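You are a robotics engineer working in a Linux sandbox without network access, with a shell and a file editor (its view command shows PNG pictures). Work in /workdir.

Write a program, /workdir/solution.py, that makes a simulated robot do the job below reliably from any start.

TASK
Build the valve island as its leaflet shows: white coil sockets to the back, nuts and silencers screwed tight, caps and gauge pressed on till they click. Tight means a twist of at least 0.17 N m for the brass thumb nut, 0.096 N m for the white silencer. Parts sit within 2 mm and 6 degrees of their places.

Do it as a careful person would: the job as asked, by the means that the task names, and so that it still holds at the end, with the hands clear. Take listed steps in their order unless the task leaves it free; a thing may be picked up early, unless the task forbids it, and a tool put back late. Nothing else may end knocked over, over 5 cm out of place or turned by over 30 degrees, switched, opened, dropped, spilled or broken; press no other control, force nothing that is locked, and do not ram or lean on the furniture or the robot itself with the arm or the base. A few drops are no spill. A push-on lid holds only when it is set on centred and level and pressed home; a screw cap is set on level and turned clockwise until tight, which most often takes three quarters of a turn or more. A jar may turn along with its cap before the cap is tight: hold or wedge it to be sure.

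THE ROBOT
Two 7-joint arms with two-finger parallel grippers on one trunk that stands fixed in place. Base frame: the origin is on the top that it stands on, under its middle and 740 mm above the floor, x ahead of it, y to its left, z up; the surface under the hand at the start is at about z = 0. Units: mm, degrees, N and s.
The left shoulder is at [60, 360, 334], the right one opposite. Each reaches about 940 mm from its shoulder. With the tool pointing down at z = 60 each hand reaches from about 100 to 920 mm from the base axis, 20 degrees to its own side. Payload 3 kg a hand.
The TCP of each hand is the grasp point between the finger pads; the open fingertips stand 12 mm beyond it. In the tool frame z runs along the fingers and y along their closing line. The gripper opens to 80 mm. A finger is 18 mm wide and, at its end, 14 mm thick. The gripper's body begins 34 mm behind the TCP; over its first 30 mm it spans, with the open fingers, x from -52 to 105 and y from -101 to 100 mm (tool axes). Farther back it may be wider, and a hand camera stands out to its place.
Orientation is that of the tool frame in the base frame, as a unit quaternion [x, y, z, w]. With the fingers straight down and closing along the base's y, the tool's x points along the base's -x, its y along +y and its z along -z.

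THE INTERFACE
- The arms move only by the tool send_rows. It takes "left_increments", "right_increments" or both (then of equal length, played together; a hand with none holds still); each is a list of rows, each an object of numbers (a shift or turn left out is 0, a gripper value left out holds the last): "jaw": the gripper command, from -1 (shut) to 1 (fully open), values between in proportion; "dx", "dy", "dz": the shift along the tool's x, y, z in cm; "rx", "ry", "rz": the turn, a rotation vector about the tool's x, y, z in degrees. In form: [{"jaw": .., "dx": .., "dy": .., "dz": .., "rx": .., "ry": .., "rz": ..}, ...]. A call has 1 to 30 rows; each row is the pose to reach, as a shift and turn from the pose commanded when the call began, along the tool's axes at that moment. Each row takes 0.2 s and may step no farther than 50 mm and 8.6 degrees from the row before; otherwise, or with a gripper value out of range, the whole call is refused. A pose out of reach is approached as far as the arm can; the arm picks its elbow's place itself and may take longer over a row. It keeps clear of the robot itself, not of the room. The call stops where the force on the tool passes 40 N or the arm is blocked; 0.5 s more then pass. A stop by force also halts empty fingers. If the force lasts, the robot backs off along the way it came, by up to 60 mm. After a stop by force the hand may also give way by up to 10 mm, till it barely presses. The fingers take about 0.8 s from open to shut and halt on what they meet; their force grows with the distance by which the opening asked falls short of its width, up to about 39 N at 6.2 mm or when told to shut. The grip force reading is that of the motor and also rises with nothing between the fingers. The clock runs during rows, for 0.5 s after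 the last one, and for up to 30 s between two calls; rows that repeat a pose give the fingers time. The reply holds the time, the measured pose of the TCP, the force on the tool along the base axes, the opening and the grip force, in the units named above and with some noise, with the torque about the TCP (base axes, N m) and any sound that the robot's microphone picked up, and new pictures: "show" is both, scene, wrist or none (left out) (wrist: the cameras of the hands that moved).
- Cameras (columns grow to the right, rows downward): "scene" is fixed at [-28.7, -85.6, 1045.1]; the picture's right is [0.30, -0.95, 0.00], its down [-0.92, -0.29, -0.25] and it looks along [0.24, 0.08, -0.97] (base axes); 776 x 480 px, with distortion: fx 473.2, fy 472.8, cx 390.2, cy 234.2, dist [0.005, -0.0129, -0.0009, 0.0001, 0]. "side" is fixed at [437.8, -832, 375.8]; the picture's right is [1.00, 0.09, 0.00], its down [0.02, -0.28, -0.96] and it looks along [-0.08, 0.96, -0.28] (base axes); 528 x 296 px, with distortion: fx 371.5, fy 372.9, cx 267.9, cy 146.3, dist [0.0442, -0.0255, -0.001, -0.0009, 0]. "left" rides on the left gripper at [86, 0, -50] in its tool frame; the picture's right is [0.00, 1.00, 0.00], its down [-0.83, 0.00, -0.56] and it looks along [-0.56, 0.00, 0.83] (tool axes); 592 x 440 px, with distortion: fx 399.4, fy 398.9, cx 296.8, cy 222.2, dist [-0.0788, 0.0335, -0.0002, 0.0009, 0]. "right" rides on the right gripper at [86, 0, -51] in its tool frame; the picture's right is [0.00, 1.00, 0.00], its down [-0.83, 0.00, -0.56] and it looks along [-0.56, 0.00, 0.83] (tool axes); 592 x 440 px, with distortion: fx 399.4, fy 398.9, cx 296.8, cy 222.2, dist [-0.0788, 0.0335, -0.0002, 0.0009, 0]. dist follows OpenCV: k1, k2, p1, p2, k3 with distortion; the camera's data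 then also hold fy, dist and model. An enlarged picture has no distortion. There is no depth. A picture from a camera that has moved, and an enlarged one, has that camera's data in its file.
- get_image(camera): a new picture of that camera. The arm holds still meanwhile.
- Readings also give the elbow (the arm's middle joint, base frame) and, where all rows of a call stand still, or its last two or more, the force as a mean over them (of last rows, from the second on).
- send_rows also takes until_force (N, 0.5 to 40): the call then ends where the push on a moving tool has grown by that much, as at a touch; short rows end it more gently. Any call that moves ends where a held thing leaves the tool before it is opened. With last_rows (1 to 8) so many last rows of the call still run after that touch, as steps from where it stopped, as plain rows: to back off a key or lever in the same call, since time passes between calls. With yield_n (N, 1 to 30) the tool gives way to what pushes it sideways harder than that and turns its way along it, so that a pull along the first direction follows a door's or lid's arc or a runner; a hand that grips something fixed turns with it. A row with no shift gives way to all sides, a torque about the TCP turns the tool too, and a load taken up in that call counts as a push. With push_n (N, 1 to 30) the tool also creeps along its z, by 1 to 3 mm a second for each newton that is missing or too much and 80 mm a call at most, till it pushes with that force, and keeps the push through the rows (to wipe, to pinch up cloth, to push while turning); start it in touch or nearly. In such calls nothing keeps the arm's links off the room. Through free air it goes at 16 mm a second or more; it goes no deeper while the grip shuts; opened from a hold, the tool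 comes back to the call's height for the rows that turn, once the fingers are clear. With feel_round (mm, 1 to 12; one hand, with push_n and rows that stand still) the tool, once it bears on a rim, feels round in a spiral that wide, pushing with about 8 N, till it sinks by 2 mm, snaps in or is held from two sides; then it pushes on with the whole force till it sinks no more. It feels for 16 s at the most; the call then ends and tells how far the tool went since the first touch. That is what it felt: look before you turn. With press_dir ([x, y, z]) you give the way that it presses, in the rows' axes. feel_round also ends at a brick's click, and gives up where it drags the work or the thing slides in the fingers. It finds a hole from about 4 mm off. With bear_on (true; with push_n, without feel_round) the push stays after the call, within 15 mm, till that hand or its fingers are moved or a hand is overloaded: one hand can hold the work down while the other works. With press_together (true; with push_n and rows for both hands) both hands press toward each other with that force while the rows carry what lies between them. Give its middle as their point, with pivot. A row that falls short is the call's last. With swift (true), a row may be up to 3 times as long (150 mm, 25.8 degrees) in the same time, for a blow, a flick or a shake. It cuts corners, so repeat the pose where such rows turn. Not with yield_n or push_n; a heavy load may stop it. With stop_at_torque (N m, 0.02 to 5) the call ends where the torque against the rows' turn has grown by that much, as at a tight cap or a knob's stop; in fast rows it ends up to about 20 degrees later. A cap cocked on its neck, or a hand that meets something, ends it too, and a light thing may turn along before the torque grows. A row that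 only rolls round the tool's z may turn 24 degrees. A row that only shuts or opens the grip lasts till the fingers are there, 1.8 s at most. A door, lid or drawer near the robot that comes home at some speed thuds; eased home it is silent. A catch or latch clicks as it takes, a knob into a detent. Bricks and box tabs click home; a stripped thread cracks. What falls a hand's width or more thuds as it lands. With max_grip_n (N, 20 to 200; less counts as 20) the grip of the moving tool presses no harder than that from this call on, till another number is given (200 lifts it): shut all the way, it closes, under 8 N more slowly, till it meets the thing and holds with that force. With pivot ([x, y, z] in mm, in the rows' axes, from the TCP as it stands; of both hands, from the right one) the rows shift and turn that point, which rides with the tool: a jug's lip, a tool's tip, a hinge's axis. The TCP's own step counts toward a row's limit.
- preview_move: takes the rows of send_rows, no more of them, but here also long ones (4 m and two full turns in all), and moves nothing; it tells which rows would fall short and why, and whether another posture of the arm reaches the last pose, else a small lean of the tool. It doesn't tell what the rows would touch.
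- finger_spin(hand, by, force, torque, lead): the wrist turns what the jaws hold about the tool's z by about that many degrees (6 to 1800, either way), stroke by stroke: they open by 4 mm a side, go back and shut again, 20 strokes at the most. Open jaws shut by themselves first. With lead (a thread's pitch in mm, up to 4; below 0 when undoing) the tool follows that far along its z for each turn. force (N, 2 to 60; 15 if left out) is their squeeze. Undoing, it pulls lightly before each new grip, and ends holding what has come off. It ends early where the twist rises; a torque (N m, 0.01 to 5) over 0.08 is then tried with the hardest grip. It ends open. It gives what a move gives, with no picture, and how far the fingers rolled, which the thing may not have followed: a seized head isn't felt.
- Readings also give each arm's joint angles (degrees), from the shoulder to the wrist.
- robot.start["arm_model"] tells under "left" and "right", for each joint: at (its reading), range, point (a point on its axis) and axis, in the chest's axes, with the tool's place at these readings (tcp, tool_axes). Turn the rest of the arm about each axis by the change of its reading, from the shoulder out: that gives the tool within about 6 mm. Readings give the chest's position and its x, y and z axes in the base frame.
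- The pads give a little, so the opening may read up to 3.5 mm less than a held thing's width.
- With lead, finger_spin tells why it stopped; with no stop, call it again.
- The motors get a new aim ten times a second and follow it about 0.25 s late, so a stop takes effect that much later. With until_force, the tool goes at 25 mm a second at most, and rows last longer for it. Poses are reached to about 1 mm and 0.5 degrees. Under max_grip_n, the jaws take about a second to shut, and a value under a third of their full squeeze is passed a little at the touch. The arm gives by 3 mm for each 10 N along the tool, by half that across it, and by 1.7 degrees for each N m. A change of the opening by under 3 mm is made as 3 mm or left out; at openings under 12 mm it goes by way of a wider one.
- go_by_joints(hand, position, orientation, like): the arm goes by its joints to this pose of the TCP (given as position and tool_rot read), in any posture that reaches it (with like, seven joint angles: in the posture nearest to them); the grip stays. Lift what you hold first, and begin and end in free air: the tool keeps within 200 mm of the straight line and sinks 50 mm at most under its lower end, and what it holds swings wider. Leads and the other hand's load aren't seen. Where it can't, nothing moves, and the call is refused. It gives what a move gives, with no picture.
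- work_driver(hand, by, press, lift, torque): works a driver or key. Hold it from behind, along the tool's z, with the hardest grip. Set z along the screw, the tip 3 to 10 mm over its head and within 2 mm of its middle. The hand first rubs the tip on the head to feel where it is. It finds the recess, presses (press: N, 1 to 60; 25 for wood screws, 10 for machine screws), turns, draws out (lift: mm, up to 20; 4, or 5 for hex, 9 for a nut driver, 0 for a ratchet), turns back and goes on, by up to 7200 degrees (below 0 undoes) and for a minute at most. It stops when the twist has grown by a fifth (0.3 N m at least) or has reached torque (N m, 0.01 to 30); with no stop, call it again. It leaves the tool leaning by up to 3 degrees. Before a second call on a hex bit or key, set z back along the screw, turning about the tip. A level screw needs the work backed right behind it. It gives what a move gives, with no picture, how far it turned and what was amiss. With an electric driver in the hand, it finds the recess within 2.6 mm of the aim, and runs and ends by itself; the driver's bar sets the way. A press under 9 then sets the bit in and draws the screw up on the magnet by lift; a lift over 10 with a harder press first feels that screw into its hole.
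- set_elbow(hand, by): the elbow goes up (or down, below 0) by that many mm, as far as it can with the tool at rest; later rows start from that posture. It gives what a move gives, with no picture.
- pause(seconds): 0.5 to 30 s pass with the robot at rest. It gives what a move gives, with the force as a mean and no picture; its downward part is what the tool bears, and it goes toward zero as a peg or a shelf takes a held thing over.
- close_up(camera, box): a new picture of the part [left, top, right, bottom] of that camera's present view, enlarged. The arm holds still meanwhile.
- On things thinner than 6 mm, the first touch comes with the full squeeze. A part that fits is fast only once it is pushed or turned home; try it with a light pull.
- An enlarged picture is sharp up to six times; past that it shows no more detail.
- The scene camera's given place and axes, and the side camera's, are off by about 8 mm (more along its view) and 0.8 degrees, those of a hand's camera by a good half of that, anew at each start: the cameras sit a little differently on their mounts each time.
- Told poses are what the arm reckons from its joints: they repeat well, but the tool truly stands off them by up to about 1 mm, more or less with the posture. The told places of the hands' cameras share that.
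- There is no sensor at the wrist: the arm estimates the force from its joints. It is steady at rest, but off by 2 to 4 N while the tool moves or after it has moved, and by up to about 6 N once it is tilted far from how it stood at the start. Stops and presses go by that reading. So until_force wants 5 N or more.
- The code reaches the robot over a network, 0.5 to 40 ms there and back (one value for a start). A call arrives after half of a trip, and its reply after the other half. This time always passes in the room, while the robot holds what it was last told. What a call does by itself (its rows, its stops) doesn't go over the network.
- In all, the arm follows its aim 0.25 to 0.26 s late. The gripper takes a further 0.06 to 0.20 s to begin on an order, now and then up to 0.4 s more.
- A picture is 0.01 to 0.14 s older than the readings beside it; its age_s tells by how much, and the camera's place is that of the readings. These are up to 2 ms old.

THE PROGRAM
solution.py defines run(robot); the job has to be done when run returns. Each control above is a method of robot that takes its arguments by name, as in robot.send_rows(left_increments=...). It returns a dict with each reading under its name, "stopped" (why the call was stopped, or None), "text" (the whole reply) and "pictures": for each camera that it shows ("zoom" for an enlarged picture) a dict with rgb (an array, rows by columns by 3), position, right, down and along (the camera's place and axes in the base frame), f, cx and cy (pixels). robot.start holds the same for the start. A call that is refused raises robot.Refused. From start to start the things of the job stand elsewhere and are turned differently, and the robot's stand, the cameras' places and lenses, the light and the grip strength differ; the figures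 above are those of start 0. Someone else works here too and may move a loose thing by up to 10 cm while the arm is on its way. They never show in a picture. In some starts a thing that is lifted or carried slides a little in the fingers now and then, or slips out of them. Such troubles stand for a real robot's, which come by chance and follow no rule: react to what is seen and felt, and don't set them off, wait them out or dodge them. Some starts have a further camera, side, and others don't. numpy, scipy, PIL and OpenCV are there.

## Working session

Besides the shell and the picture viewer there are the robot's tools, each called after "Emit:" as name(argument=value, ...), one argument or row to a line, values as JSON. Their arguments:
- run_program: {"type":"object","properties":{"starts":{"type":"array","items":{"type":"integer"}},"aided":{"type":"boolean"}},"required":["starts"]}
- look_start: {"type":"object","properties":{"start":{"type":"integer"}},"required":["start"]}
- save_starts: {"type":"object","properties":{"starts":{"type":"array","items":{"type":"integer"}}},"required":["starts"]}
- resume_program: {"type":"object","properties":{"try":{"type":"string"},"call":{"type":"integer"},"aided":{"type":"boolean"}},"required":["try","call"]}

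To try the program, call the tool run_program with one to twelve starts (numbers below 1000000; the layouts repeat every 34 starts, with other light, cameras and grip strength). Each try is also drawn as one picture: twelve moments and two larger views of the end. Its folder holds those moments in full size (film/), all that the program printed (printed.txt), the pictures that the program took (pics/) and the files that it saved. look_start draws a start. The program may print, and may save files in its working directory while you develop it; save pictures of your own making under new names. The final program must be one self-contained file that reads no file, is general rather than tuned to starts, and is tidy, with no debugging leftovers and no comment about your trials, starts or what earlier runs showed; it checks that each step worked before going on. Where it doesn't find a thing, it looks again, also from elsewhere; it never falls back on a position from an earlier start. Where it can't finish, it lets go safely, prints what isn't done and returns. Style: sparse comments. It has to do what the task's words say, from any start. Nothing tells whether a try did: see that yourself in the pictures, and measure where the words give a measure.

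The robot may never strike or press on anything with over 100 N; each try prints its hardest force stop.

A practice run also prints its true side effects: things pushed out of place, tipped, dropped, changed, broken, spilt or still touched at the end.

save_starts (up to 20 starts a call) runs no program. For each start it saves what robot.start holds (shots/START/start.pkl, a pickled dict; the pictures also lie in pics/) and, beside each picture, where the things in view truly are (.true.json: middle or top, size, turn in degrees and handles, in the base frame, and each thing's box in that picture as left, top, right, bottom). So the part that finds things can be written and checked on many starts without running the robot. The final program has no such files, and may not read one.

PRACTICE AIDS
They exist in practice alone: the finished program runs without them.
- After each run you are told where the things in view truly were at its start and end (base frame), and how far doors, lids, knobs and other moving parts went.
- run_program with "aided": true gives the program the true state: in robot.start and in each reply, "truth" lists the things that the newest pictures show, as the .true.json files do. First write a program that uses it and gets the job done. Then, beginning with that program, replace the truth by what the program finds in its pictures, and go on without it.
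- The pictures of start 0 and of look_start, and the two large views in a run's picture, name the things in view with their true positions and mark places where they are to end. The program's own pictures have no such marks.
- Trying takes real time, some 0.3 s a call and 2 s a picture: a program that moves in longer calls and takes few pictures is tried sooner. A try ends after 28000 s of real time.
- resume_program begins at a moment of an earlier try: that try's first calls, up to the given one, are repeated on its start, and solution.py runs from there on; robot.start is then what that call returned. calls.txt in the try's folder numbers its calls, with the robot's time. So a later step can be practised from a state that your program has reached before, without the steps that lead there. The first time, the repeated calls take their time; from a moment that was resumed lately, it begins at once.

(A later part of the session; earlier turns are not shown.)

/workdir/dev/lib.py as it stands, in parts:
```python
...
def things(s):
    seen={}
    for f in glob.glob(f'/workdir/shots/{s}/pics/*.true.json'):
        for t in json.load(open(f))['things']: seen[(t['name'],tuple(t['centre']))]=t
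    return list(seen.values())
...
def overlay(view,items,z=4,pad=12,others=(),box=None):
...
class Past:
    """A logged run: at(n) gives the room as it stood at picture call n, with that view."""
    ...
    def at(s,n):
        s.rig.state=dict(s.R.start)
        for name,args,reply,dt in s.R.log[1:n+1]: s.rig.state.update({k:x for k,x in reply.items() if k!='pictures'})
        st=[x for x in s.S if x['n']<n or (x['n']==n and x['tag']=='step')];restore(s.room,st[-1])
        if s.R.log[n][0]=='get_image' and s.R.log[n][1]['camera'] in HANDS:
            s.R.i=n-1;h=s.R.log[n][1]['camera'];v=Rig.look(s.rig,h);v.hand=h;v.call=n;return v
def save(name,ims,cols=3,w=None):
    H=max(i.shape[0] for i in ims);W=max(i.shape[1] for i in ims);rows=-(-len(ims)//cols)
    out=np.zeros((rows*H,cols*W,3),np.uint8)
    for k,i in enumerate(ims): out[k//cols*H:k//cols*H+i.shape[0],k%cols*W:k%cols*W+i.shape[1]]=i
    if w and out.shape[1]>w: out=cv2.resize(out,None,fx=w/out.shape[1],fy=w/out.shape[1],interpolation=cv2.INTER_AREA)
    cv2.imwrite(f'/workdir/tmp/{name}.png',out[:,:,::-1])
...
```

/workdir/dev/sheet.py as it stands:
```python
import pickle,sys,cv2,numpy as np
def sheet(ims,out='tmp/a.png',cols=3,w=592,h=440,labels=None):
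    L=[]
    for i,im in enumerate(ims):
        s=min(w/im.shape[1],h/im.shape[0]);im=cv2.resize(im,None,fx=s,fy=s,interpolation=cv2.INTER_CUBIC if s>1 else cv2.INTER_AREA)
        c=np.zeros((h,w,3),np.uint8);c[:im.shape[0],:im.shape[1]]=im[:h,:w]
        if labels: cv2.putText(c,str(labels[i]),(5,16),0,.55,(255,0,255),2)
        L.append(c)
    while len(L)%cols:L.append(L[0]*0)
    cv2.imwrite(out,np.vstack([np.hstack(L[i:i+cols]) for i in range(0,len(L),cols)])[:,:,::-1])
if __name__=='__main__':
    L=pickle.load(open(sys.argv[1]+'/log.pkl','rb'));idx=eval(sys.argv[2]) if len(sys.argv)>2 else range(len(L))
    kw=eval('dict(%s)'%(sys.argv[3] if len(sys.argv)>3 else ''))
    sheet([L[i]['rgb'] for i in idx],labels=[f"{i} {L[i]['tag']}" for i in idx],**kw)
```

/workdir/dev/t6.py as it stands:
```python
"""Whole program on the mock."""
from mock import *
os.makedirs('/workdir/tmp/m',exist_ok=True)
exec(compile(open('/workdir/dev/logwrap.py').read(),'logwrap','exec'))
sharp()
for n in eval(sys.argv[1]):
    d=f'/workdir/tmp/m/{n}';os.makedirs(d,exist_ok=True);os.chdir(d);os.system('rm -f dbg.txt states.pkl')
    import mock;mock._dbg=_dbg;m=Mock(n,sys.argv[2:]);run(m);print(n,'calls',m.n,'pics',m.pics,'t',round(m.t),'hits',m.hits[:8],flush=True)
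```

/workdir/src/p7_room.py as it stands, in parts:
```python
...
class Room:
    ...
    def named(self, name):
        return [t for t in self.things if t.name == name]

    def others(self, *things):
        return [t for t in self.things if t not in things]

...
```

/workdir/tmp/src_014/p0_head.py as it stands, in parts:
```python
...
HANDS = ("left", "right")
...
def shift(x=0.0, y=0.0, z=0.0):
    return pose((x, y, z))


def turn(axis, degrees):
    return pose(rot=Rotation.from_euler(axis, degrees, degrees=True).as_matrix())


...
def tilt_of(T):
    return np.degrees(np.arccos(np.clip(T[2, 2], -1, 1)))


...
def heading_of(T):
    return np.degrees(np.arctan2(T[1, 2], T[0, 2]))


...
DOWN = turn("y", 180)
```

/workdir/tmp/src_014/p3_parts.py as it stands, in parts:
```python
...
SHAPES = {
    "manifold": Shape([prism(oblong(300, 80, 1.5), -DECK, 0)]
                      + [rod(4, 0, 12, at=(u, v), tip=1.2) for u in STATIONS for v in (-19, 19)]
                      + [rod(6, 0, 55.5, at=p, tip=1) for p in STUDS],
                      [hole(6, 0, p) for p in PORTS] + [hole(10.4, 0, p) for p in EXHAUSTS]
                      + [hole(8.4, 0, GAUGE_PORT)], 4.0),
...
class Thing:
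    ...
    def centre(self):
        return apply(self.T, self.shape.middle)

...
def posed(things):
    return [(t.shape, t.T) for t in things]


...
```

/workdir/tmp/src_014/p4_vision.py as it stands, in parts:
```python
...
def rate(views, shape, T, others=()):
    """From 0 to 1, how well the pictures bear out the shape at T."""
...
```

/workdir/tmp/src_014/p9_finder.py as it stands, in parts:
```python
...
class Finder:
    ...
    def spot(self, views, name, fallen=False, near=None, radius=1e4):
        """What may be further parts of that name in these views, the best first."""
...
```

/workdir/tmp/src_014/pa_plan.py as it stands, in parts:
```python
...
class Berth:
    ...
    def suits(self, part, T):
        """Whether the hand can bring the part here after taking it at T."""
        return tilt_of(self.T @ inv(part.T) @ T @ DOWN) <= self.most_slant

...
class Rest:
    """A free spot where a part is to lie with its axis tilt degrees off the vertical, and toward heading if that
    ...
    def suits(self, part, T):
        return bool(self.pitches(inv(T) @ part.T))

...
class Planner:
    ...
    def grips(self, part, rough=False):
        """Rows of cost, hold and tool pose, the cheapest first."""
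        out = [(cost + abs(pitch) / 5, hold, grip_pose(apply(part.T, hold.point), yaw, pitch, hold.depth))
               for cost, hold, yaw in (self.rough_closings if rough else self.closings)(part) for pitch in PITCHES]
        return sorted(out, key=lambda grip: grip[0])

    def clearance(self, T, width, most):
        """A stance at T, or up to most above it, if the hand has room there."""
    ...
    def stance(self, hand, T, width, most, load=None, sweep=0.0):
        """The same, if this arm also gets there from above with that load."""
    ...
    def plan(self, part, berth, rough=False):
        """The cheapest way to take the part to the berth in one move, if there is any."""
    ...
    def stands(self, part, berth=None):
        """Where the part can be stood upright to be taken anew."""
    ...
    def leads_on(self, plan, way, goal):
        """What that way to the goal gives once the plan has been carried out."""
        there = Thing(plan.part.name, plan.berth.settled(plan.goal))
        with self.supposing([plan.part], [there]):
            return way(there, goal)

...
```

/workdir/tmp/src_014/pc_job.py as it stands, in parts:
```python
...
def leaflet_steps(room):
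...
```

```bash
cd /workdir; cat src/p9_finder.py
```

```text
# ---------------------------------------------------------------- keeping track of the parts

class Finder:
    def __init__(self, survey):
        self.survey, self.room, self.rig = survey, survey.room, survey.rig
        self.lost, self.before = [], None

    def on_bench(self, points):
        local = apply(inv(self.room.island), points)
        clear = (points[:, 0] > -110) & (local[:, 1] < WALL) & (abs(local[:, 0]) < 600)
        for x, y, radius in [(0, 0, 50)] + [(*arm.shoulder[:2], 92) for arm in self.rig.arms.values()]:
            clear &= np.hypot(np.maximum(points[:, 0] - x, 0), points[:, 1] - y) > radius
        return clear

    def missing(self, name):
        held = [load[0] for load in self.room.loads.values() if load]
        return KINDS[name].count - sum(t.name == name for t in self.room.things + held)

    def supports(self, name, fallen):
        """The levels that a part may lie on, each with the thing that gives it."""
        room = self.room
        out = [(room.table, None)]
        if name in ("seal", "bar"):
            out = [(room.table + RAILS, None)] + out * fallen
        if fallen and name != "holder":
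            for support, height in (("manifold", 0), ("rack", 5), ("holder", 15)):
                out += [(t.T[2, 3] + height, t) for t in room.named(support)]
        return out

    def spot(self, views, name, fallen=False, near=None, radius=1e4):
        """What may be further parts of that name in these views, the best first."""
        room, found = self.room, []
        known = [t for t in room.things if t.name != "strangers" and not (t.name == "rack" and name == "bar")]
        for level, support in self.supports(name, fallen):
            def where(points):
                keep = self.on_bench(points)
                if near is not None:
                    keep &= np.linalg.norm((points - near)[:, :2], axis=1) < radius
                if support:
                    keep &= support.shape.depth(apply(inv(support.T), points * (1, 1, 0) + (level - 2) * UP)) < 10
                return keep

            if KINDS[name].patches:
                found += candidates(views, name, known, level, where, fallen, max(1, self.missing(name)))
            else:
                found += find_drilled(views, name, known, level, where)
        found += [self.beside_seal(views, seal) for seal in room.slots[:2] if name == "bar"]
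        for holder in room.named("holder") if name in IN_HOLDER else ():
            for x in HOLDER_HOLES:
                there = Thing(name, holder.T @ shift(x, 0, 15) @ IN_HOLDER[name])
                found.append(self.refit(views, there, (1, 1, 0.5 if name == "silencer" else 4, 0.01, 0.01, 30)))
        found = [t for t in found if not any(overlap(t, k) for k in room.named(name))]
        return sorted(found, key=lambda t: -t.score)

    def beside_seal(self, views, seal):
        """The bar in its own place in the rack, which lends it some credit."""
        best = max((self.refit(views, Thing("bar", seal @ shift(x, y)), slack=4.0)
                    for x in (-78, -26, 26, 78) for y in (-RACK_GAP, RACK_GAP)), key=lambda t: t.score)
        return Thing("bar", best.T, best.score + 0.08 * (best.score > LIKELY))

    def refit(self, views, thing, free=ON_TABLE, slack=2.0, aside=None):
        """The thing as the best of these views have it, if it is within about slack of where it was."""
        others, best = posed(self.room.others(thing, aside)), Thing(thing.name, thing.T, 0.0)
        top = thing.centre + UP * (apply(thing.T, thing.shape.corners)[:, 2].max() - thing.centre[2])
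        views = best_views(views, top, others) if len(views) > 1 else views
        spins = (0, 20, 40) if thing.name == "silencer" and tilt_of(thing.T) < 30 else (0,)
        for spin in spins if views else ():
            scale = max(1.0, views[0].focal[0] / np.linalg.norm(views[0].eye - top))
            T = fit(views, thing.shape, thing.T @ turn("z", spin), others, free,
                    spreads=np.geomspace(slack * scale, 1, 5))
            best = max(best, Thing(thing.name, T, rate(views, thing.shape, T, others)), key=lambda t: t.score)
        return best

    def accept(self, thing):
        room = self.room
        room.replace([], [thing])
        if thing.name == "bar" and abs(thing.T[2, 3] - room.table - RAILS) < 1:
            back = thing.T @ turn("z", 0 if thing.T[:3, 1] @ room.island[:3, 1] > 0 else 180)
            room.replace(room.named("rack"), [Thing("rack", back @ shift(0, -RACK_GAP, -RAILS))])

    def convincing(self, thing):
        dark = "black" in KINDS[thing.name].patches
        return thing.score > (SURE if thing.name == "bar" else 0.5 if dark else LIKELY)

    def take_stock(self):
        room, views = self.room, self.survey.views
        room.replace(room.named("leaflet"), [find_leaflet(views, room.island, (-380, -100)),
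                                             find_leaflet(views, room.island, (440, 520))])
        doubts = {}
        for name in KINDS:
            for thing in self.spot(views, name):
                if self.missing(name) and not any(overlap(thing, t) for t in room.named(name)):
                    if self.convincing(thing):
                        self.accept(thing)
                    else:
                        doubts.setdefault(name, thing.centre)
            room.slots = [seal.T for seal in room.named("seal")]
        for name in KINDS:
            if name == "bar" and room.slots:
                doubts[name] = np.mean(room.slots, axis=0)[:3, 3]
            while self.missing(name) and self.search(name, doubts.pop(name, None), fallen=False):
                pass
            room.slots = [seal.T for seal in room.named("seal")]
        room.replace([], find_strangers(views, room.island, room.things))
        self.before = self.survey.overview(), posed(room.things)

    def close_look(self, point, earlier=()):
        """A near view of that point, from a hand that has an easy way to it and from another side than earlier."""
        room, rig, options = self.room, self.rig, []
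        for hand, yaw, slant in itertools.product(HANDS, range(0, 360, 30), (10, 30)):
            T = rig.gaze(hand, point, yaw, 240, slant)
            q, cost, _ = room.postures(hand, T, 10)
            eye = (T @ rig.cameras[hand].mount)[:3, 3]
            if len(q) and min(room.hand_gaps(T, 80)) > 20:
                blocked = any(t.shape.hides(apply(inv(t.T), [point + 15 * UP]), apply(inv(t.T), eye))[0]
                              for t in room.things if np.linalg.norm(t.centre - point) > 10)
                again = any(unit(view.eye - point) @ unit(eye - point) > 0.8 for view in earlier)
                way = np.abs(q[0] - rig.joints(hand)).max() / 40
                options.append((cost[0] + 10 * blocked + 10 * again + way, hand, T, q[0]))
        for _, hand, T, q in sorted(options, key=lambda o: o[0])[:4]:
            try:
                return self.survey.look_from(hand, q, T)
            except Trouble:
                continue
        return None

    def changes(self):
        """Places where the scene camera shows something new since the stocktaking that no known move explains."""
        (old, then), new, now = self.before, self.survey.overview(), posed(self.room.things)
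        change = np.log(new.smooth + 8) - np.log(old.smooth + 8)
        change = np.linalg.norm(change - np.median(change, axis=(0, 1)), axis=2) > 0.3
        was_odd, is_odd = (np.linalg.norm(np.log((view.smooth + 8) / (cv2.medianBlur(view.rgb, 41) + 8.0)), axis=2)
                           for view in (old, new))
        change = cv2.morphologyEx(np.uint8(change & (is_odd > 0.6 * was_odd)), cv2.MORPH_OPEN, np.ones((3, 3)))
        rows, cols = np.nonzero(change)
        pixels, out = np.c_[cols, rows], []
        moved = [apply(T, shape.cloud) for first, second in ((then, now), (now, then)) for shape, T in first
                 if not any(s is shape and alike(T, S, 4, 180) for s, S in second)]
        if len(pixels):
            points = new.on_level(pixels, self.room.table + 12)
            apart = cKDTree(new.project(np.vstack(moved + [[0, 0, 0]]))).query(pixels)[0]
            keep = self.on_bench(points) & (apart > 17 * new.focal[0] / new.eye[2]) & ~new.hidden(points)
            points = points[keep]
            while len(points) > 5 and len(out) < 4:
                out.append(points[np.argmax(cKDTree(points).query_ball_point(points, 15, return_length=True))])
                points = points[np.linalg.norm(points - out[-1], axis=1) > 80]
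        return out

    def leads(self, name, near, fallen):
        """Places where a part of that name may be: near, then where something has changed, then by wide views."""
        spots, views = self.survey.spots, []
        wanted = np.ones(len(spots))
        if near is None:
            for view in self.survey.views:
                wanted[self.survey.visible(view, spots)] *= 0.6
        else:
            yield np.r_[near[:2], self.room.table + 15]
            wanted += 60 * np.exp(-0.5 * (np.linalg.norm(spots - near, axis=1) / 70) ** 2)
        if self.before:
            yield from sorted(self.changes(), key=lambda p: 0 if near is None else np.linalg.norm(p - near))
        for _ in range(8):
            views.append(self.survey.next_view(wanted))
            hints = [t for lying in {False, fallen} for t in self.spot(views[-2:], name, lying) if t.score > 0.33]
            yield from (t.centre for t in sorted(hints, key=lambda t: -t.score)[:2])

    def turned_over(self, view, part):
        """Some parts look much the same either way up. Once such a part has fallen, each near view adds to the
        evidence, and its pose is turned over when that speaks against it."""
        if part.way_up is None or part.attached or part.name not in ("coil", "block", "cap", "nut"):
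            return False
        others, middle = posed(self.room.others(part)), shift(z=part.shape.middle[2])
        twin = self.refit([view], Thing(part.name, part.T @ middle @ FLIP @ inv(middle)), slack=3.0, aside=part)
        if part.name == "coil":
            part.way_up += socket_rise(view, part.T, others) * (1 - (unit(view.eye - part.centre) @ part.T[:3, 2]) ** 2)
        else:
            this, that = (t.score + hole_credit(view, t.shape, t.T, others)
                          for t in (self.refit([view], part, slack=3.0), twin))
            part.way_up += this - that
        if part.way_up > -0.02:
            return False
        part.T, part.way_up = twin.T, -part.way_up
        self.room.update()
        return True

    def inspect(self, name, point, fallen):
        """The part of that name that lies near that point; in doubt it is looked at from a second side."""
        views, radius = [], 110
        for _ in range(2):
            if (view := self.close_look(point, views)) is None:
                break
            views.append(view)
            self.refresh(view, point)
            found = self.spot(views, name, fallen, point, radius)
            if not found or found[0].score < 0.25:
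                break
            best = found[0]
            if len(views) > 1 and best.score < SURE and fallen:
                leaning = self.refit(views, best, (5, 5, 5, 10, 10, 10), 3.0)
                best = leaning if leaning.score > best.score + 0.1 else best
            whole = view.inside(view.project(apply(best.T, best.shape.corners))).mean() > 0.9
            if whole and best.score > 0.68 or (len(views) > 1 and self.convincing(best)):
                best.way_up = 0.1 * best.T[2, 2] if fallen else None
                for view in views:
                    self.turned_over(view, best)
                return best
            point, radius = best.centre, 45
        return None

    def search(self, name, near=None, fallen=True):
        """Looks about until a further part of that name is found."""
        tried = []
        try:
            for point in self.leads(name, near, fallen):
                if all(np.linalg.norm(point - p) > 20 for p in tried):
                    tried.append(point)
                    if found := self.inspect(name, point, fallen):
                        self.accept(found)
                        return found
        except Trouble as trouble:
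            print(f"Looking for the {name}: {trouble}")
        return None

    def lose(self, thing):
        self.room.replace([thing], [])
        self.lost.append(thing)

    def refresh(self, view, point, but=None):
        """Brings the loose things round that point up to date from a near view; those not there are lost."""
        room = self.room
        for thing in room.others(but):
            if thing.loose and np.linalg.norm(thing.centre - point) < 130 \
                    and Outline(view, thing.shape, thing.T, posed(room.others(thing))).share > 0.7:
                seen = self.refit([view], thing, slack=3.0)
                if self.convincing(seen):
                    thing.T, thing.score = seen.T, seen.score
                elif seen.score < 0.15 and not thing.steady:
                    self.lose(thing)
        room.update()

    def confirm(self, view, part):
        """Makes sure from a near view that the part and its neighbours are where they are thought to be."""
        if self.turned_over(view, part):
            raise Trouble(f"the {part.name} is the other way up")
        seen = self.refit([view], part, slack=3.0)
        if self.convincing(seen) or (seen.score > 0.33 and alike(seen.T, part.T, 2.5, 5)):
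            part.T, part.score = seen.T, seen.score
        elif part.steady or part.attached:
            part.steady = False
        else:
            self.lose(part)
        self.refresh(view, part.centre, part)
        if self.lost:
            raise Trouble(f"the {self.lost[0].name} is not where it was")

    def find_lost(self):
        while self.lost:
            self.lost.sort(key=lambda t: t.name != "holder")
            thing = self.lost.pop(0)
            if self.missing(thing.name) and (found := self.search(thing.name, thing.centre)):
                found.steady = np.linalg.norm(found.centre - thing.centre) < 3

    def in_hand(self, view, part, held, hold):
        """The pose of the load in the tool's axes as this view has it, and how well that is borne out."""
        shape, T, others = part.shape, view.tool @ held, posed(self.room.things)
        axes = turn("z", line_yaw(view.tool[:3, 1]))[:3, :3]
        spin = 4 if hold.line is None and KINDS[part.name].period != ROUND else 0.3
        grip, about = pose(apply(T, hold.point), axes), shift(*hold.point)

        def slide(pitch, angle, drop, step, blur):
            start = shift(z=-drop) @ grip @ turn("y", pitch) @ inv(grip) @ T @ about @ turn("z", angle) @ inv(about)
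            return best_slide(view, shape, start, np.arange(-8, 8, step)[:, None] * UP, blur, others)

        def settle(start, *free):
            found = fit([view], shape, start, others, free, axes, (5, 4, 3, 2, 1.5, 1), pivot=hold.point)
            risen = max(apply(found, hold.point)[2] - grip[2, 3], 0)
            return rate([view], shape, found, others) - 0.02 * risen, found

        (score, best), margin = settle(T, 0.5, 0.3, 0.3, 0.3, 0.8, spin), 0.06
        for pitch in (0, -7, 7, -16, 16):
            slid = settle(slide(pitch, 0, 2, 0.4, 0.5)[1], 2, 0.3, 2, 1.5, 3, max(spin, 1.5))
            if slid[0] > max(score + margin, 0.5):
                (score, best), margin = slid, 0.02
            if score > 0.7:
                break
        for others in (others, []) if score < 0.3 else ():
            starts = [slide(pitch, angle, drop, 1.0, 1.5) for pitch in (0, -12, 12, -25, 25) for drop in (2, 14, 26)
                      for angle in (range(0, 360, 10) if spin > 1 else [0])]
            for _, start in sorted(starts, key=lambda s: -s[0])[:10]:
                slid = settle(start, 3, 0.3, 3, 1.5, 6, 6)
                if slid[0] > max(score + 0.05, 0.38):
                    score, best = slid
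        return (inv(view.tool) @ best if score > 0.3 else held), score

    def drift(self, view, berth, load=()):
        """What takes the berth from where it is thought to be to where this view has it."""
        base = berth.base
        group = [t for t in self.room.things if t.fitted and base.name == "manifold"]
        others = posed(self.room.others(base, *group)) + list(load)
        free = (1, 1, 0.25, 0.03, 0.03, 0.25) if base.name == "manifold" else (3, 3, 0.25, 0.03, 0.03, 2)
        T = fit([view], base.shape, base.T, others, free, spreads=(4, 3, 2, 1.5, 1), riders=posed(group))
        return T @ inv(base.T)

    def at_berth(self, view, part, berth):
        """The part that was set on the berth, as this view has it."""
        drift = self.drift(view, berth, [(part.shape, part.T)])
        home, spin = drift @ part.T, 0.01 if KINDS[part.name].period == ROUND and part.name != "silencer" else 5
        _, high = best_slide(view, part.shape, home, np.arange(0, berth.entry + 1, 0.4)[:, None] * UP, 0.5,
                             posed(self.room.others(part)))
        seen, raised = (self.refit([view], Thing(part.name, T), (0.5, 0.5, 2, 2, 2, spin), aside=part)
                        for T in (home, high))
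        seen = raised if raised.score > seen.score + 0.1 else seen
        return Thing(part.name, inv(drift) @ seen.T, seen.score)

    def askew(self, views, part, entry):
        """The part as these views have it if it has caught on something, up to entry over its place."""
        others, steps = posed(self.room.others(part)), np.arange(-10, 10.1, 1.0)
        slides = np.array([(x, y, 0) for x in steps for y in steps])
        yaws = (0,) if KINDS[part.name].period == ROUND else (-9, 0, 9)
        leans = itertools.product((-12, -6, 0, 6, 12), (-14, -7, 0, 7, 14), yaws, np.linspace(2, entry, 1 + int(entry / 7)))
        starts = [best_slide(views[-1], part.shape, part.T @ twist(np.r_[0, 0, z, a, b, yaw]), slides, 1.0, others)
                  for a, b, yaw, z in leans]
        found = [Thing(part.name, T) for _, T in sorted(starts, key=lambda s: -s[0])[:12]]
        for count in (4, 1):
            found = [self.refit(views, thing, (4, 4, 4, 6, 6, 6), 4.0, part) for thing in found]
            found = sorted(found, key=lambda t: -t.score)[:count]
        return found[0]
```

```bash
cd /workdir/dev; for f in 2 3; do tail -n 12 ../tmp/mock$f.txt | cut -c1-250; echo; done; pgrep -fa t6.py
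```

```text
No block was found.
Not done: block, blue valve, red valve, green valve, bar, nut, nut, nut, coil, coil, coil, cap, cap, cap, silencer, silencer, gauge
wall 76 cpu 74
2 calls 214 pics 50 t 280 hits []

Clearing the way: the cap slipped out of the fingers
red valve: the red valve slipped out of the fingers
nut: the nut slipped out of the fingers
nut: the hands cannot get at it
nut: the hands cannot get at it
Not done: nut, nut, coil, coil, coil, cap, cap, cap, silencer, silencer, gauge
wall 106 cpu 106
26 calls 369 pics 61 t 538 hits [(354, 'rows', 'bar', 0), (357, 'rows', 'manifold', 0)]
```

```bash
cd /workdir/dev; grep -v "^[0-9]* *[#>]" ../tmp/m/2/dbg.txt | cut -c1-200 | head -70; echo; grep -v "^[0-9]* *[#>]" ../tmp/m/26/dbg.txt | cut -c1-200 | tail -32
```

```text
53  search block None
81  found None
92  CLEAR None 11
92 STEP seal t 98.1
92  plan right at [396. 344.  17.] tilt 0 slant 0 0 w 52 66 lift 0.0 3.0 cost 10.03 to manifold   seal
101   confirm [0.33 0.09 0.37] 0.96
110   in_hand [ 0.17  0.06 -0.24 -0.06 -0.31  0.09] 0.97 op [80.0, 51.276206160837425]
110   drift [ 0.01  0.04 -0.19 -0.02]
112   peck 4.0
115   drift [-0.11  0.01 -0.01  0.  ]
115   verify [-0.27  0.01  0.22 -0.1  -0.4  -0.18] 0.95
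116 STEP seal t 131.72
116  plan left at [399. 500.  17.] tilt 0 slant 10 10 w 52 66 lift 0.0 5.0 cost 17.43 to manifold   seal
124   confirm [-0.45  0.11  0.12] 0.95
133   in_hand [-0.42 -0.02 -0.48 -0.39 -8.98 -0.36] 0.66 op [51.22250096886718, 66.0]
133   drift [ 0.01 -0.1  -0.13  0.  ]
140   in_hand [ 0.63 -0.02  0.25  0.39  8.66  0.22] 0.99 op [51.22250096886718, 66.0]
140   drift [-0.03 -0.15 -0.1   0.  ]
142   peck 5.0
145   drift [-0.12 -0.12  0.    0.02]
145   verify [ 0.11  0.02  0.21  0.06  0.41 -0.15] 0.96
146 STEP seal t 173.13
146  plan left at [398. 447.  17.] tilt 0 slant 10 10 w 52 66 lift 0.0 4.0 cost 15.67 to manifold   seal
151   confirm [ 0.15  0.01 -0.2 ] 0.96
159   in_hand [ 0.15 -0.04 -0.21  0.02 -0.35 -0.09] 0.98 op [51.22770426395253, 66.0]
159   drift [-0.05 -0.17 -0.09 -0.03]
161   peck 5.0
164   drift [-0.09 -0.13  0.02 -0.02]
164   verify [ 0.22  0.03  0.25 -0.06  0.28  0.05] 0.96
165 STEP seal t 196.86
165  plan right at [397. 396.  17.] tilt 0 slant 10 10 w 52 66 lift 0.0 5.0 cost 15.38 to manifold   seal
178   confirm [ 0.88 -0.03  0.21] 0.96
187   in_hand [ 0.07  0.05 -0.26  0.02 -0.3  -0.01] 0.97 op [66.0, 51.20939472915879]
187   drift [-0.04 -0.01 -0.15 -0.03]
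189   peck 5.0
192   drift [-0.11 -0.01  0.05  0.01]
192   verify [-0.24 -0.02  0.   -0.05  0.08  0.03] 0.96
193 STEP block t 235.38
193  search block
196   changes
228   inspect [265. 308.  26.] None
230   inspect [266. 294.  44.] None
230  found None

534 STEP bar t 429.64
534  plan right at [356. 190.  18.] tilt 0 slant 0 0 w 16 30 lift 0.0 0.0 cost 11.07 to manifold   bar
540   confirm [ 0.06  0.03 -0.02] 0.97
552   in_hand [-0.   -0.03  0.04 -0.01 -0.07  0.01] 0.66 op [23.0, 15.201910584635936]
552   drift [-0.2  -0.32  0.06 -0.37]
554   peck -0.5
557   drift [ 0.04 -0.02  0.1  -0.07]
557   verify [-0.02 -0.18  0.   -0.19 -0.15 -0.32] 0.79
557 STEP nut t 461.31
592  plan right at [ 436. -125.    8.] tilt 0 slant 0 0 w 24.5 38.5 lift 0.0 0.0 cost 3.74 to manifold   nut
598   confirm [-0.08  0.47  3.84] 0.95
601   MOCK drop nut [ 489. -131.   12.] 90
601   TROUBLE the nut slipped out of the fingers
601  search nut [ 436.11 -124.77  137.57]
604   inspect [ 436. -125.   15.] 0.69
604  found [ 489. -131.   12.] 90 0.69
636  plan left at [ 122. -204.    8.] tilt 0 slant 0 0 w 24.5 38.5 lift 0.0 0.0 cost 11.91 to manifold   nut
642   confirm [-0.08 -0.16  4.68] 0.95
650   in_hand [ 0.05 -0.   -0.08  0.01  0.43  0.01] 0.83 op [23.687630615338772, 80.0]
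650   drift [ 0.01  0.13 -0.18 -0.  ]
652   peck 0.0
664   drift [ 0.05 -0.    0.01 -0.01]
664   verify [ 0.3   0.1   0.11  0.17 -0.42  0.  ] 0.89
664 STEP nut t 532.14
664   TROUBLE the hands cannot get at it
664  search nut [ 488.55 -131.     12.33]
667   inspect [ 489. -131.   15.] 0.81
667  found [ 488. -131.   12.] 90 0.81
667   TROUBLE the hands cannot get at it
667  search nut [ 488.49 -131.21   12.33]
669   inspect [ 488. -131.   15.] 0.8
669  found [ 488. -131.   12.] 90 0.8
```

```bash
cd /workdir/dev; cat > t130.py <<'E'
from lib import *
print(sorted(t['name'] for t in things(2)))
P=Past('../tmp/m/26');n=[x['n'] for x in P.S if x['tag']=='step'][-1];P.at(n);room=P.room;room.allows=lambda h,T:True
pl=Planner(room);steps=leaflet_steps(room);b=[s for s in steps if s.name=='nut'][1]
print(room.island[:3,3],[(t.centre.round(),t.loose) for t in room.named('nut')])
part=[t for t in room.named('nut') if t.T[2,3]<30][0]
print([(t.name,t.centre.round()) for t in room.others(part) if np.linalg.norm(t.centre-part.centre)<200],heading_of(part.T))
for st in pl.stands(part,b):
    p=pl.plan(part,st);print(st.spot,p and (p.hand,p.cost,bool(pl.leads_on(p,pl.plan,b))))
for base,hold,T in pl.grips(part):
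    s=pl.clearance(T,hold.width,5.)
    if s: print(round(tilt_of(T@DOWN)),round(heading_of(T)),hold.point,s.lift,[bool(pl.stance(h,T,hold.width,5.)) for h in HANDS],Rest(part,np.zeros(3),0).suits(part,T))
E
timeout 500 python3 t130.py
```

```text
['black blanking block', 'blue valve', 'brass thumb nut', 'brass thumb nut', 'clamp bar', 'green valve', 'orange seal plate', 'orange seal plate', 'orange seal plate', 'orange seal plate', 'red valve', 'solenoid coil', 'solenoid coil', 'solenoid coil', 'yellow coil cap', 'yellow coil cap']
[289.94 -69.53  28.08] [(array([ 489., -131.,   12.]), True), (array([275.,  18.,  81.]), False)]
[('leaflet', array([602., -69., 129.])), ('silencer', array([460., -88.,   9.])), ('seal', array([ 290., -121.,   31.]))] -130.92957516189793
[420.     0.     0.08] None
[ 420.   -180.      0.08] None
[440.   220.     0.08] None
[440.   120.     0.08] None
```

```bash
cd /workdir/dev; cat ../src/p3_parts.py | sed -n 1,112p; cat > t131.py <<'E'
from lib import *
print([(t['centre'],t['yaw']) for t in things(2) if 'block' in t['name']])
P=Past('../tmp/m/2');n=[x['n'] for x in P.S if x['tag']=='step'][0];P.at(n);room=P.room
print(room.island[:3,3],[(t.name,t.centre.round()) for t in room.things if t.name in('strangers','leaflet','coil')])
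E
timeout 500 python3 t131.py
```

```text
# ---------------------------------------------------------------- the kit

TONES = [None, "hole", "black", "white", "orange", "red", "green", "blue", "brass", "yellow"]

# The island's frame has x to the right, y to the back and its origin on the manifold's top.
STATIONS = (-51.0, -17.0, 17.0, 51.0)
STUDS = ((-88.0, -15.0), (88.0, -15.0))
EXHAUSTS = ((128.0, -23.0), (128.0, 23.0))
GAUGE_PORT = (-128.0, 0.0)
PORTS = [(u, v) for u in STATIONS for v in (-9.0, 0.0, 9.0)]
DECK, RAILS, RACK_GAP, STEM_BACK = 28.0, 14.0, 71.0, 13.0
HOLDER_HOLES = (0.0, -60.3, 60.3)
IN_HOLDER = {"silencer": shift(), "gauge": shift(z=-10)}


def through(diameter, height, at=(0, 0)):
    return [hole(diameter, height, at), hole(diameter, 0, at, -1)]


def valve(colour):
    return Shape([prism(oblong(21.5, 52), 0, 32.3, colour), rod(9, 32.3, 69, at=(0, STEM_BACK), tip=1.5)],
                 rounding=1.0)


SHAPES = {
    "manifold": Shape([prism(oblong(300, 80, 1.5), -DECK, 0)]
                      + [rod(4, 0, 12, at=(u, v), tip=1.2) for u in STATIONS for v in (-19, 19)]
                      + [rod(6, 0, 55.5, at=p, tip=1) for p in STUDS],
                      [hole(6, 0, p) for p in PORTS] + [hole(10.4, 0, p) for p in EXHAUSTS]
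                      + [hole(8.4, 0, GAUGE_PORT)], 4.0),
    "holder": Shape([prism(oblong(171, 40, 1.5), 0, 15)], [hole(9.6, 15, (x, 0)) for x in HOLDER_HOLES], 4.0),
    "fittings": Shape([prism(oblong(120, 12), -22, -6, at=(0, -46))]
                      + [prism(oblong(20, 116), -DECK, -21, at=(u, 0)) for u in (-110, 110)], (), 3.0),
    "rack": Shape([prism(oblong(208, 126), 0, 5, at=(0, 27)), prism(oblong(186, 30), 5, 13)], (), 4.0),
    "leaflet": Shape([Solid([(oblong(420, 195) + (0, 97.5), 0), (oblong(420, 4) + (0, 150.5), 257)])], (), 8.0),
    "finger": Shape([prism(oblong(18, 16), -8, 11, at=(0, 7)),
                     Solid([(oblong(18, 16) + (0, 7), -8), (oblong(22, 29) + (0, 14), -34)])]),
    "seal": Shape([prism(oblong(22, 52, 2), 0, 5, "orange")],
                  [h for v in (-19, -9, 0, 9, 19) for h in through(4.8 if abs(v) > 9 else 5.7, 5, (0, v))]),
    "blue valve": valve("blue"),
    "red valve": valve("red"),
    "green valve": valve("green"),
    "block": Shape([prism(oblong(22, 52), 0, 32, "black")], [hole(4.8, 0, (0, v), -1) for v in (-19, 19)],
                   rounding=2.0),
    "bar": Shape([prism(oblong(198, 16, 2), 0, 8)], through(7, 8, (-88, 0)) + through(7, 8, (88, 0)), 3.0),
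    "nut": Shape([rod(14, 0, 5, "brass"), rod(24.5, 5, 15, "brass")], through(6.2, 15)),
    "coil": Shape([prism(oblong(21.5, 23.5, 2.5), 0, 28.3, "black"),
                   prism(oblong(16.5, 9, 1.2), 7.8, 22.7, "white", (0, 16.25))], through(9.6, 28.3), rounding=0.3),
    "cap": Shape([rod(18, 0, 14, "yellow", tip=1.5)], [hole(9, 0, facing=-1)], rounding=1.5),
    "silencer": Shape([rod(9.3, -7.7, 0, "brass", foot=1.5), prism(ring(21, 6), 0, 7, "brass"),
                       rod(18.2, 7, 32, "white", tip=1.5)]),
    "gauge": Shape([rod(8, 0, 10.5, "brass", foot=1), rod(13.8, 10.5, 17, "brass"),
                    rod(40, 17, 36, "black", foot=1, tip=1), rod(35.5, 36, 36.4, "white")], faint="black"),
}

COIL_BODY, SOCKET = Shape(SHAPES["coil"].solids[:1], SHAPES["coil"].holes), Shape(SHAPES["coil"].solids[1:])

FLIP = turn("y", 180)
SIDES = [turn("y", 90), turn("y", -90)]
ENDS = [turn("x", 90), turn("x", -90)]
ROUND = 1


class Kind:
    """What the parts of one name have in common: how many there are, the tones and patch sizes that give
    them away, the turn about their axis after which they are the same, and the ways they can have fallen."""

    def __init__(self, count, patches, period, fallen):
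        self.count, self.patches, self.period, self.fallen = count, patches, period, fallen


KINDS = {
    "seal": Kind(4, {"orange": 26}, 180, []),
    "bar": Kind(1, {}, 180, []),
    "holder": Kind(1, {}, 180, []),
    "blue valve": Kind(1, {"blue": 30}, 360, SIDES + ENDS),
    "red valve": Kind(1, {"red": 30}, 360, SIDES + ENDS),
    "green valve": Kind(1, {"green": 30}, 360, SIDES + ENDS),
    "cap": Kind(3, {"yellow": 18}, ROUND, [FLIP, turn("y", 90)]),
    "nut": Kind(2, {"brass": 24}, ROUND, [FLIP, turn("y", 90)]),
    "silencer": Kind(2, {"brass": 10, "white": 18}, ROUND, [turn("y", 90) @ turn("z", 30), FLIP]),
    "gauge": Kind(1, {"white": 34, "black": 30}, ROUND, [FLIP, turn("y", 90), turn("y", 47)]),
    "coil": Kind(3, {"black": 20}, 360, [FLIP] + SIDES + ENDS),
    "block": Kind(1, {"black": 28}, 180, [FLIP, SIDES[0], ENDS[0]]),
}


class Thing:
    def __init__(self, name, T, score=1.0, shape=None):
        self.name, self.T, self.score = name, T, score
        self.shape = shape or SHAPES[name]
        self.fitted = self.steady = self.attached = False
        self.doubts, self.way_up = 0, None

    @property
    def centre(self):
        return apply(self.T, self.shape.middle)

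    @property
    def loose(self):
        return self.name in KINDS and not (self.fitted or self.attached)


def posed(things):
    return [(t.shape, t.T) for t in things]


def resting(shape, T, level):
    """T, raised or lowered until the shape just touches that level."""
    return shift(z=level - apply(T, shape.corners)[:, 2].min()) @ T
[([267.0, 309.0, 16.0], -175.0)]
[289.98 139.45  28.09] [('leaflet', array([602., 139., 129.])), ('leaflet', array([ 600., -551.,  128.])), ('coil', array([172., -61.,  14.])), ('coil', array([ 276., -172.,   14.])), ('coil', array([ 161., -171.,   14.]))]
```

```bash
cd /workdir/dev; cat > t131.py <<'E'
from lib import *
sharp=lambda:[setattr(x,'rounding',0.) for x in SHAPES.values()]
sharp()
P=Past('../tmp/m/2');ims=[]
for n in [n for n in P.pics if 222<=n<=230]:
    v=P.at(n)
    if v is None: continue
    T=shift(267,309,0)@turn('z',-175)
    f=P.F.spot([v],'block',True,np.array([265,308,20.]),110)
    print(n,rate([v],SHAPES['block'],T,posed(P.room.things)),[(t.centre.round(),round(t.score,2)) for t in f[:3]])
    ims.append(overlay(v,[(SHAPES['block'],T)],z=1,box=(0,0,592,440)))
print([(t.name,t.centre.round()) for t in P.room.things if np.linalg.norm(t.centre-(267,309,16))<120])
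save('a',ims,2)
E
rm -f ../tmp/a.png; timeout 500 python3 t131.py
```

```text
222 0.6439820880049847 [(array([265., 308.,  26.]), np.float64(0.59)), (array([266., 294.,  44.]), np.float64(0.51))]
225 0.0 []
228 0.9824688928695227 []
230 0.9729886755915131 []
[]
```

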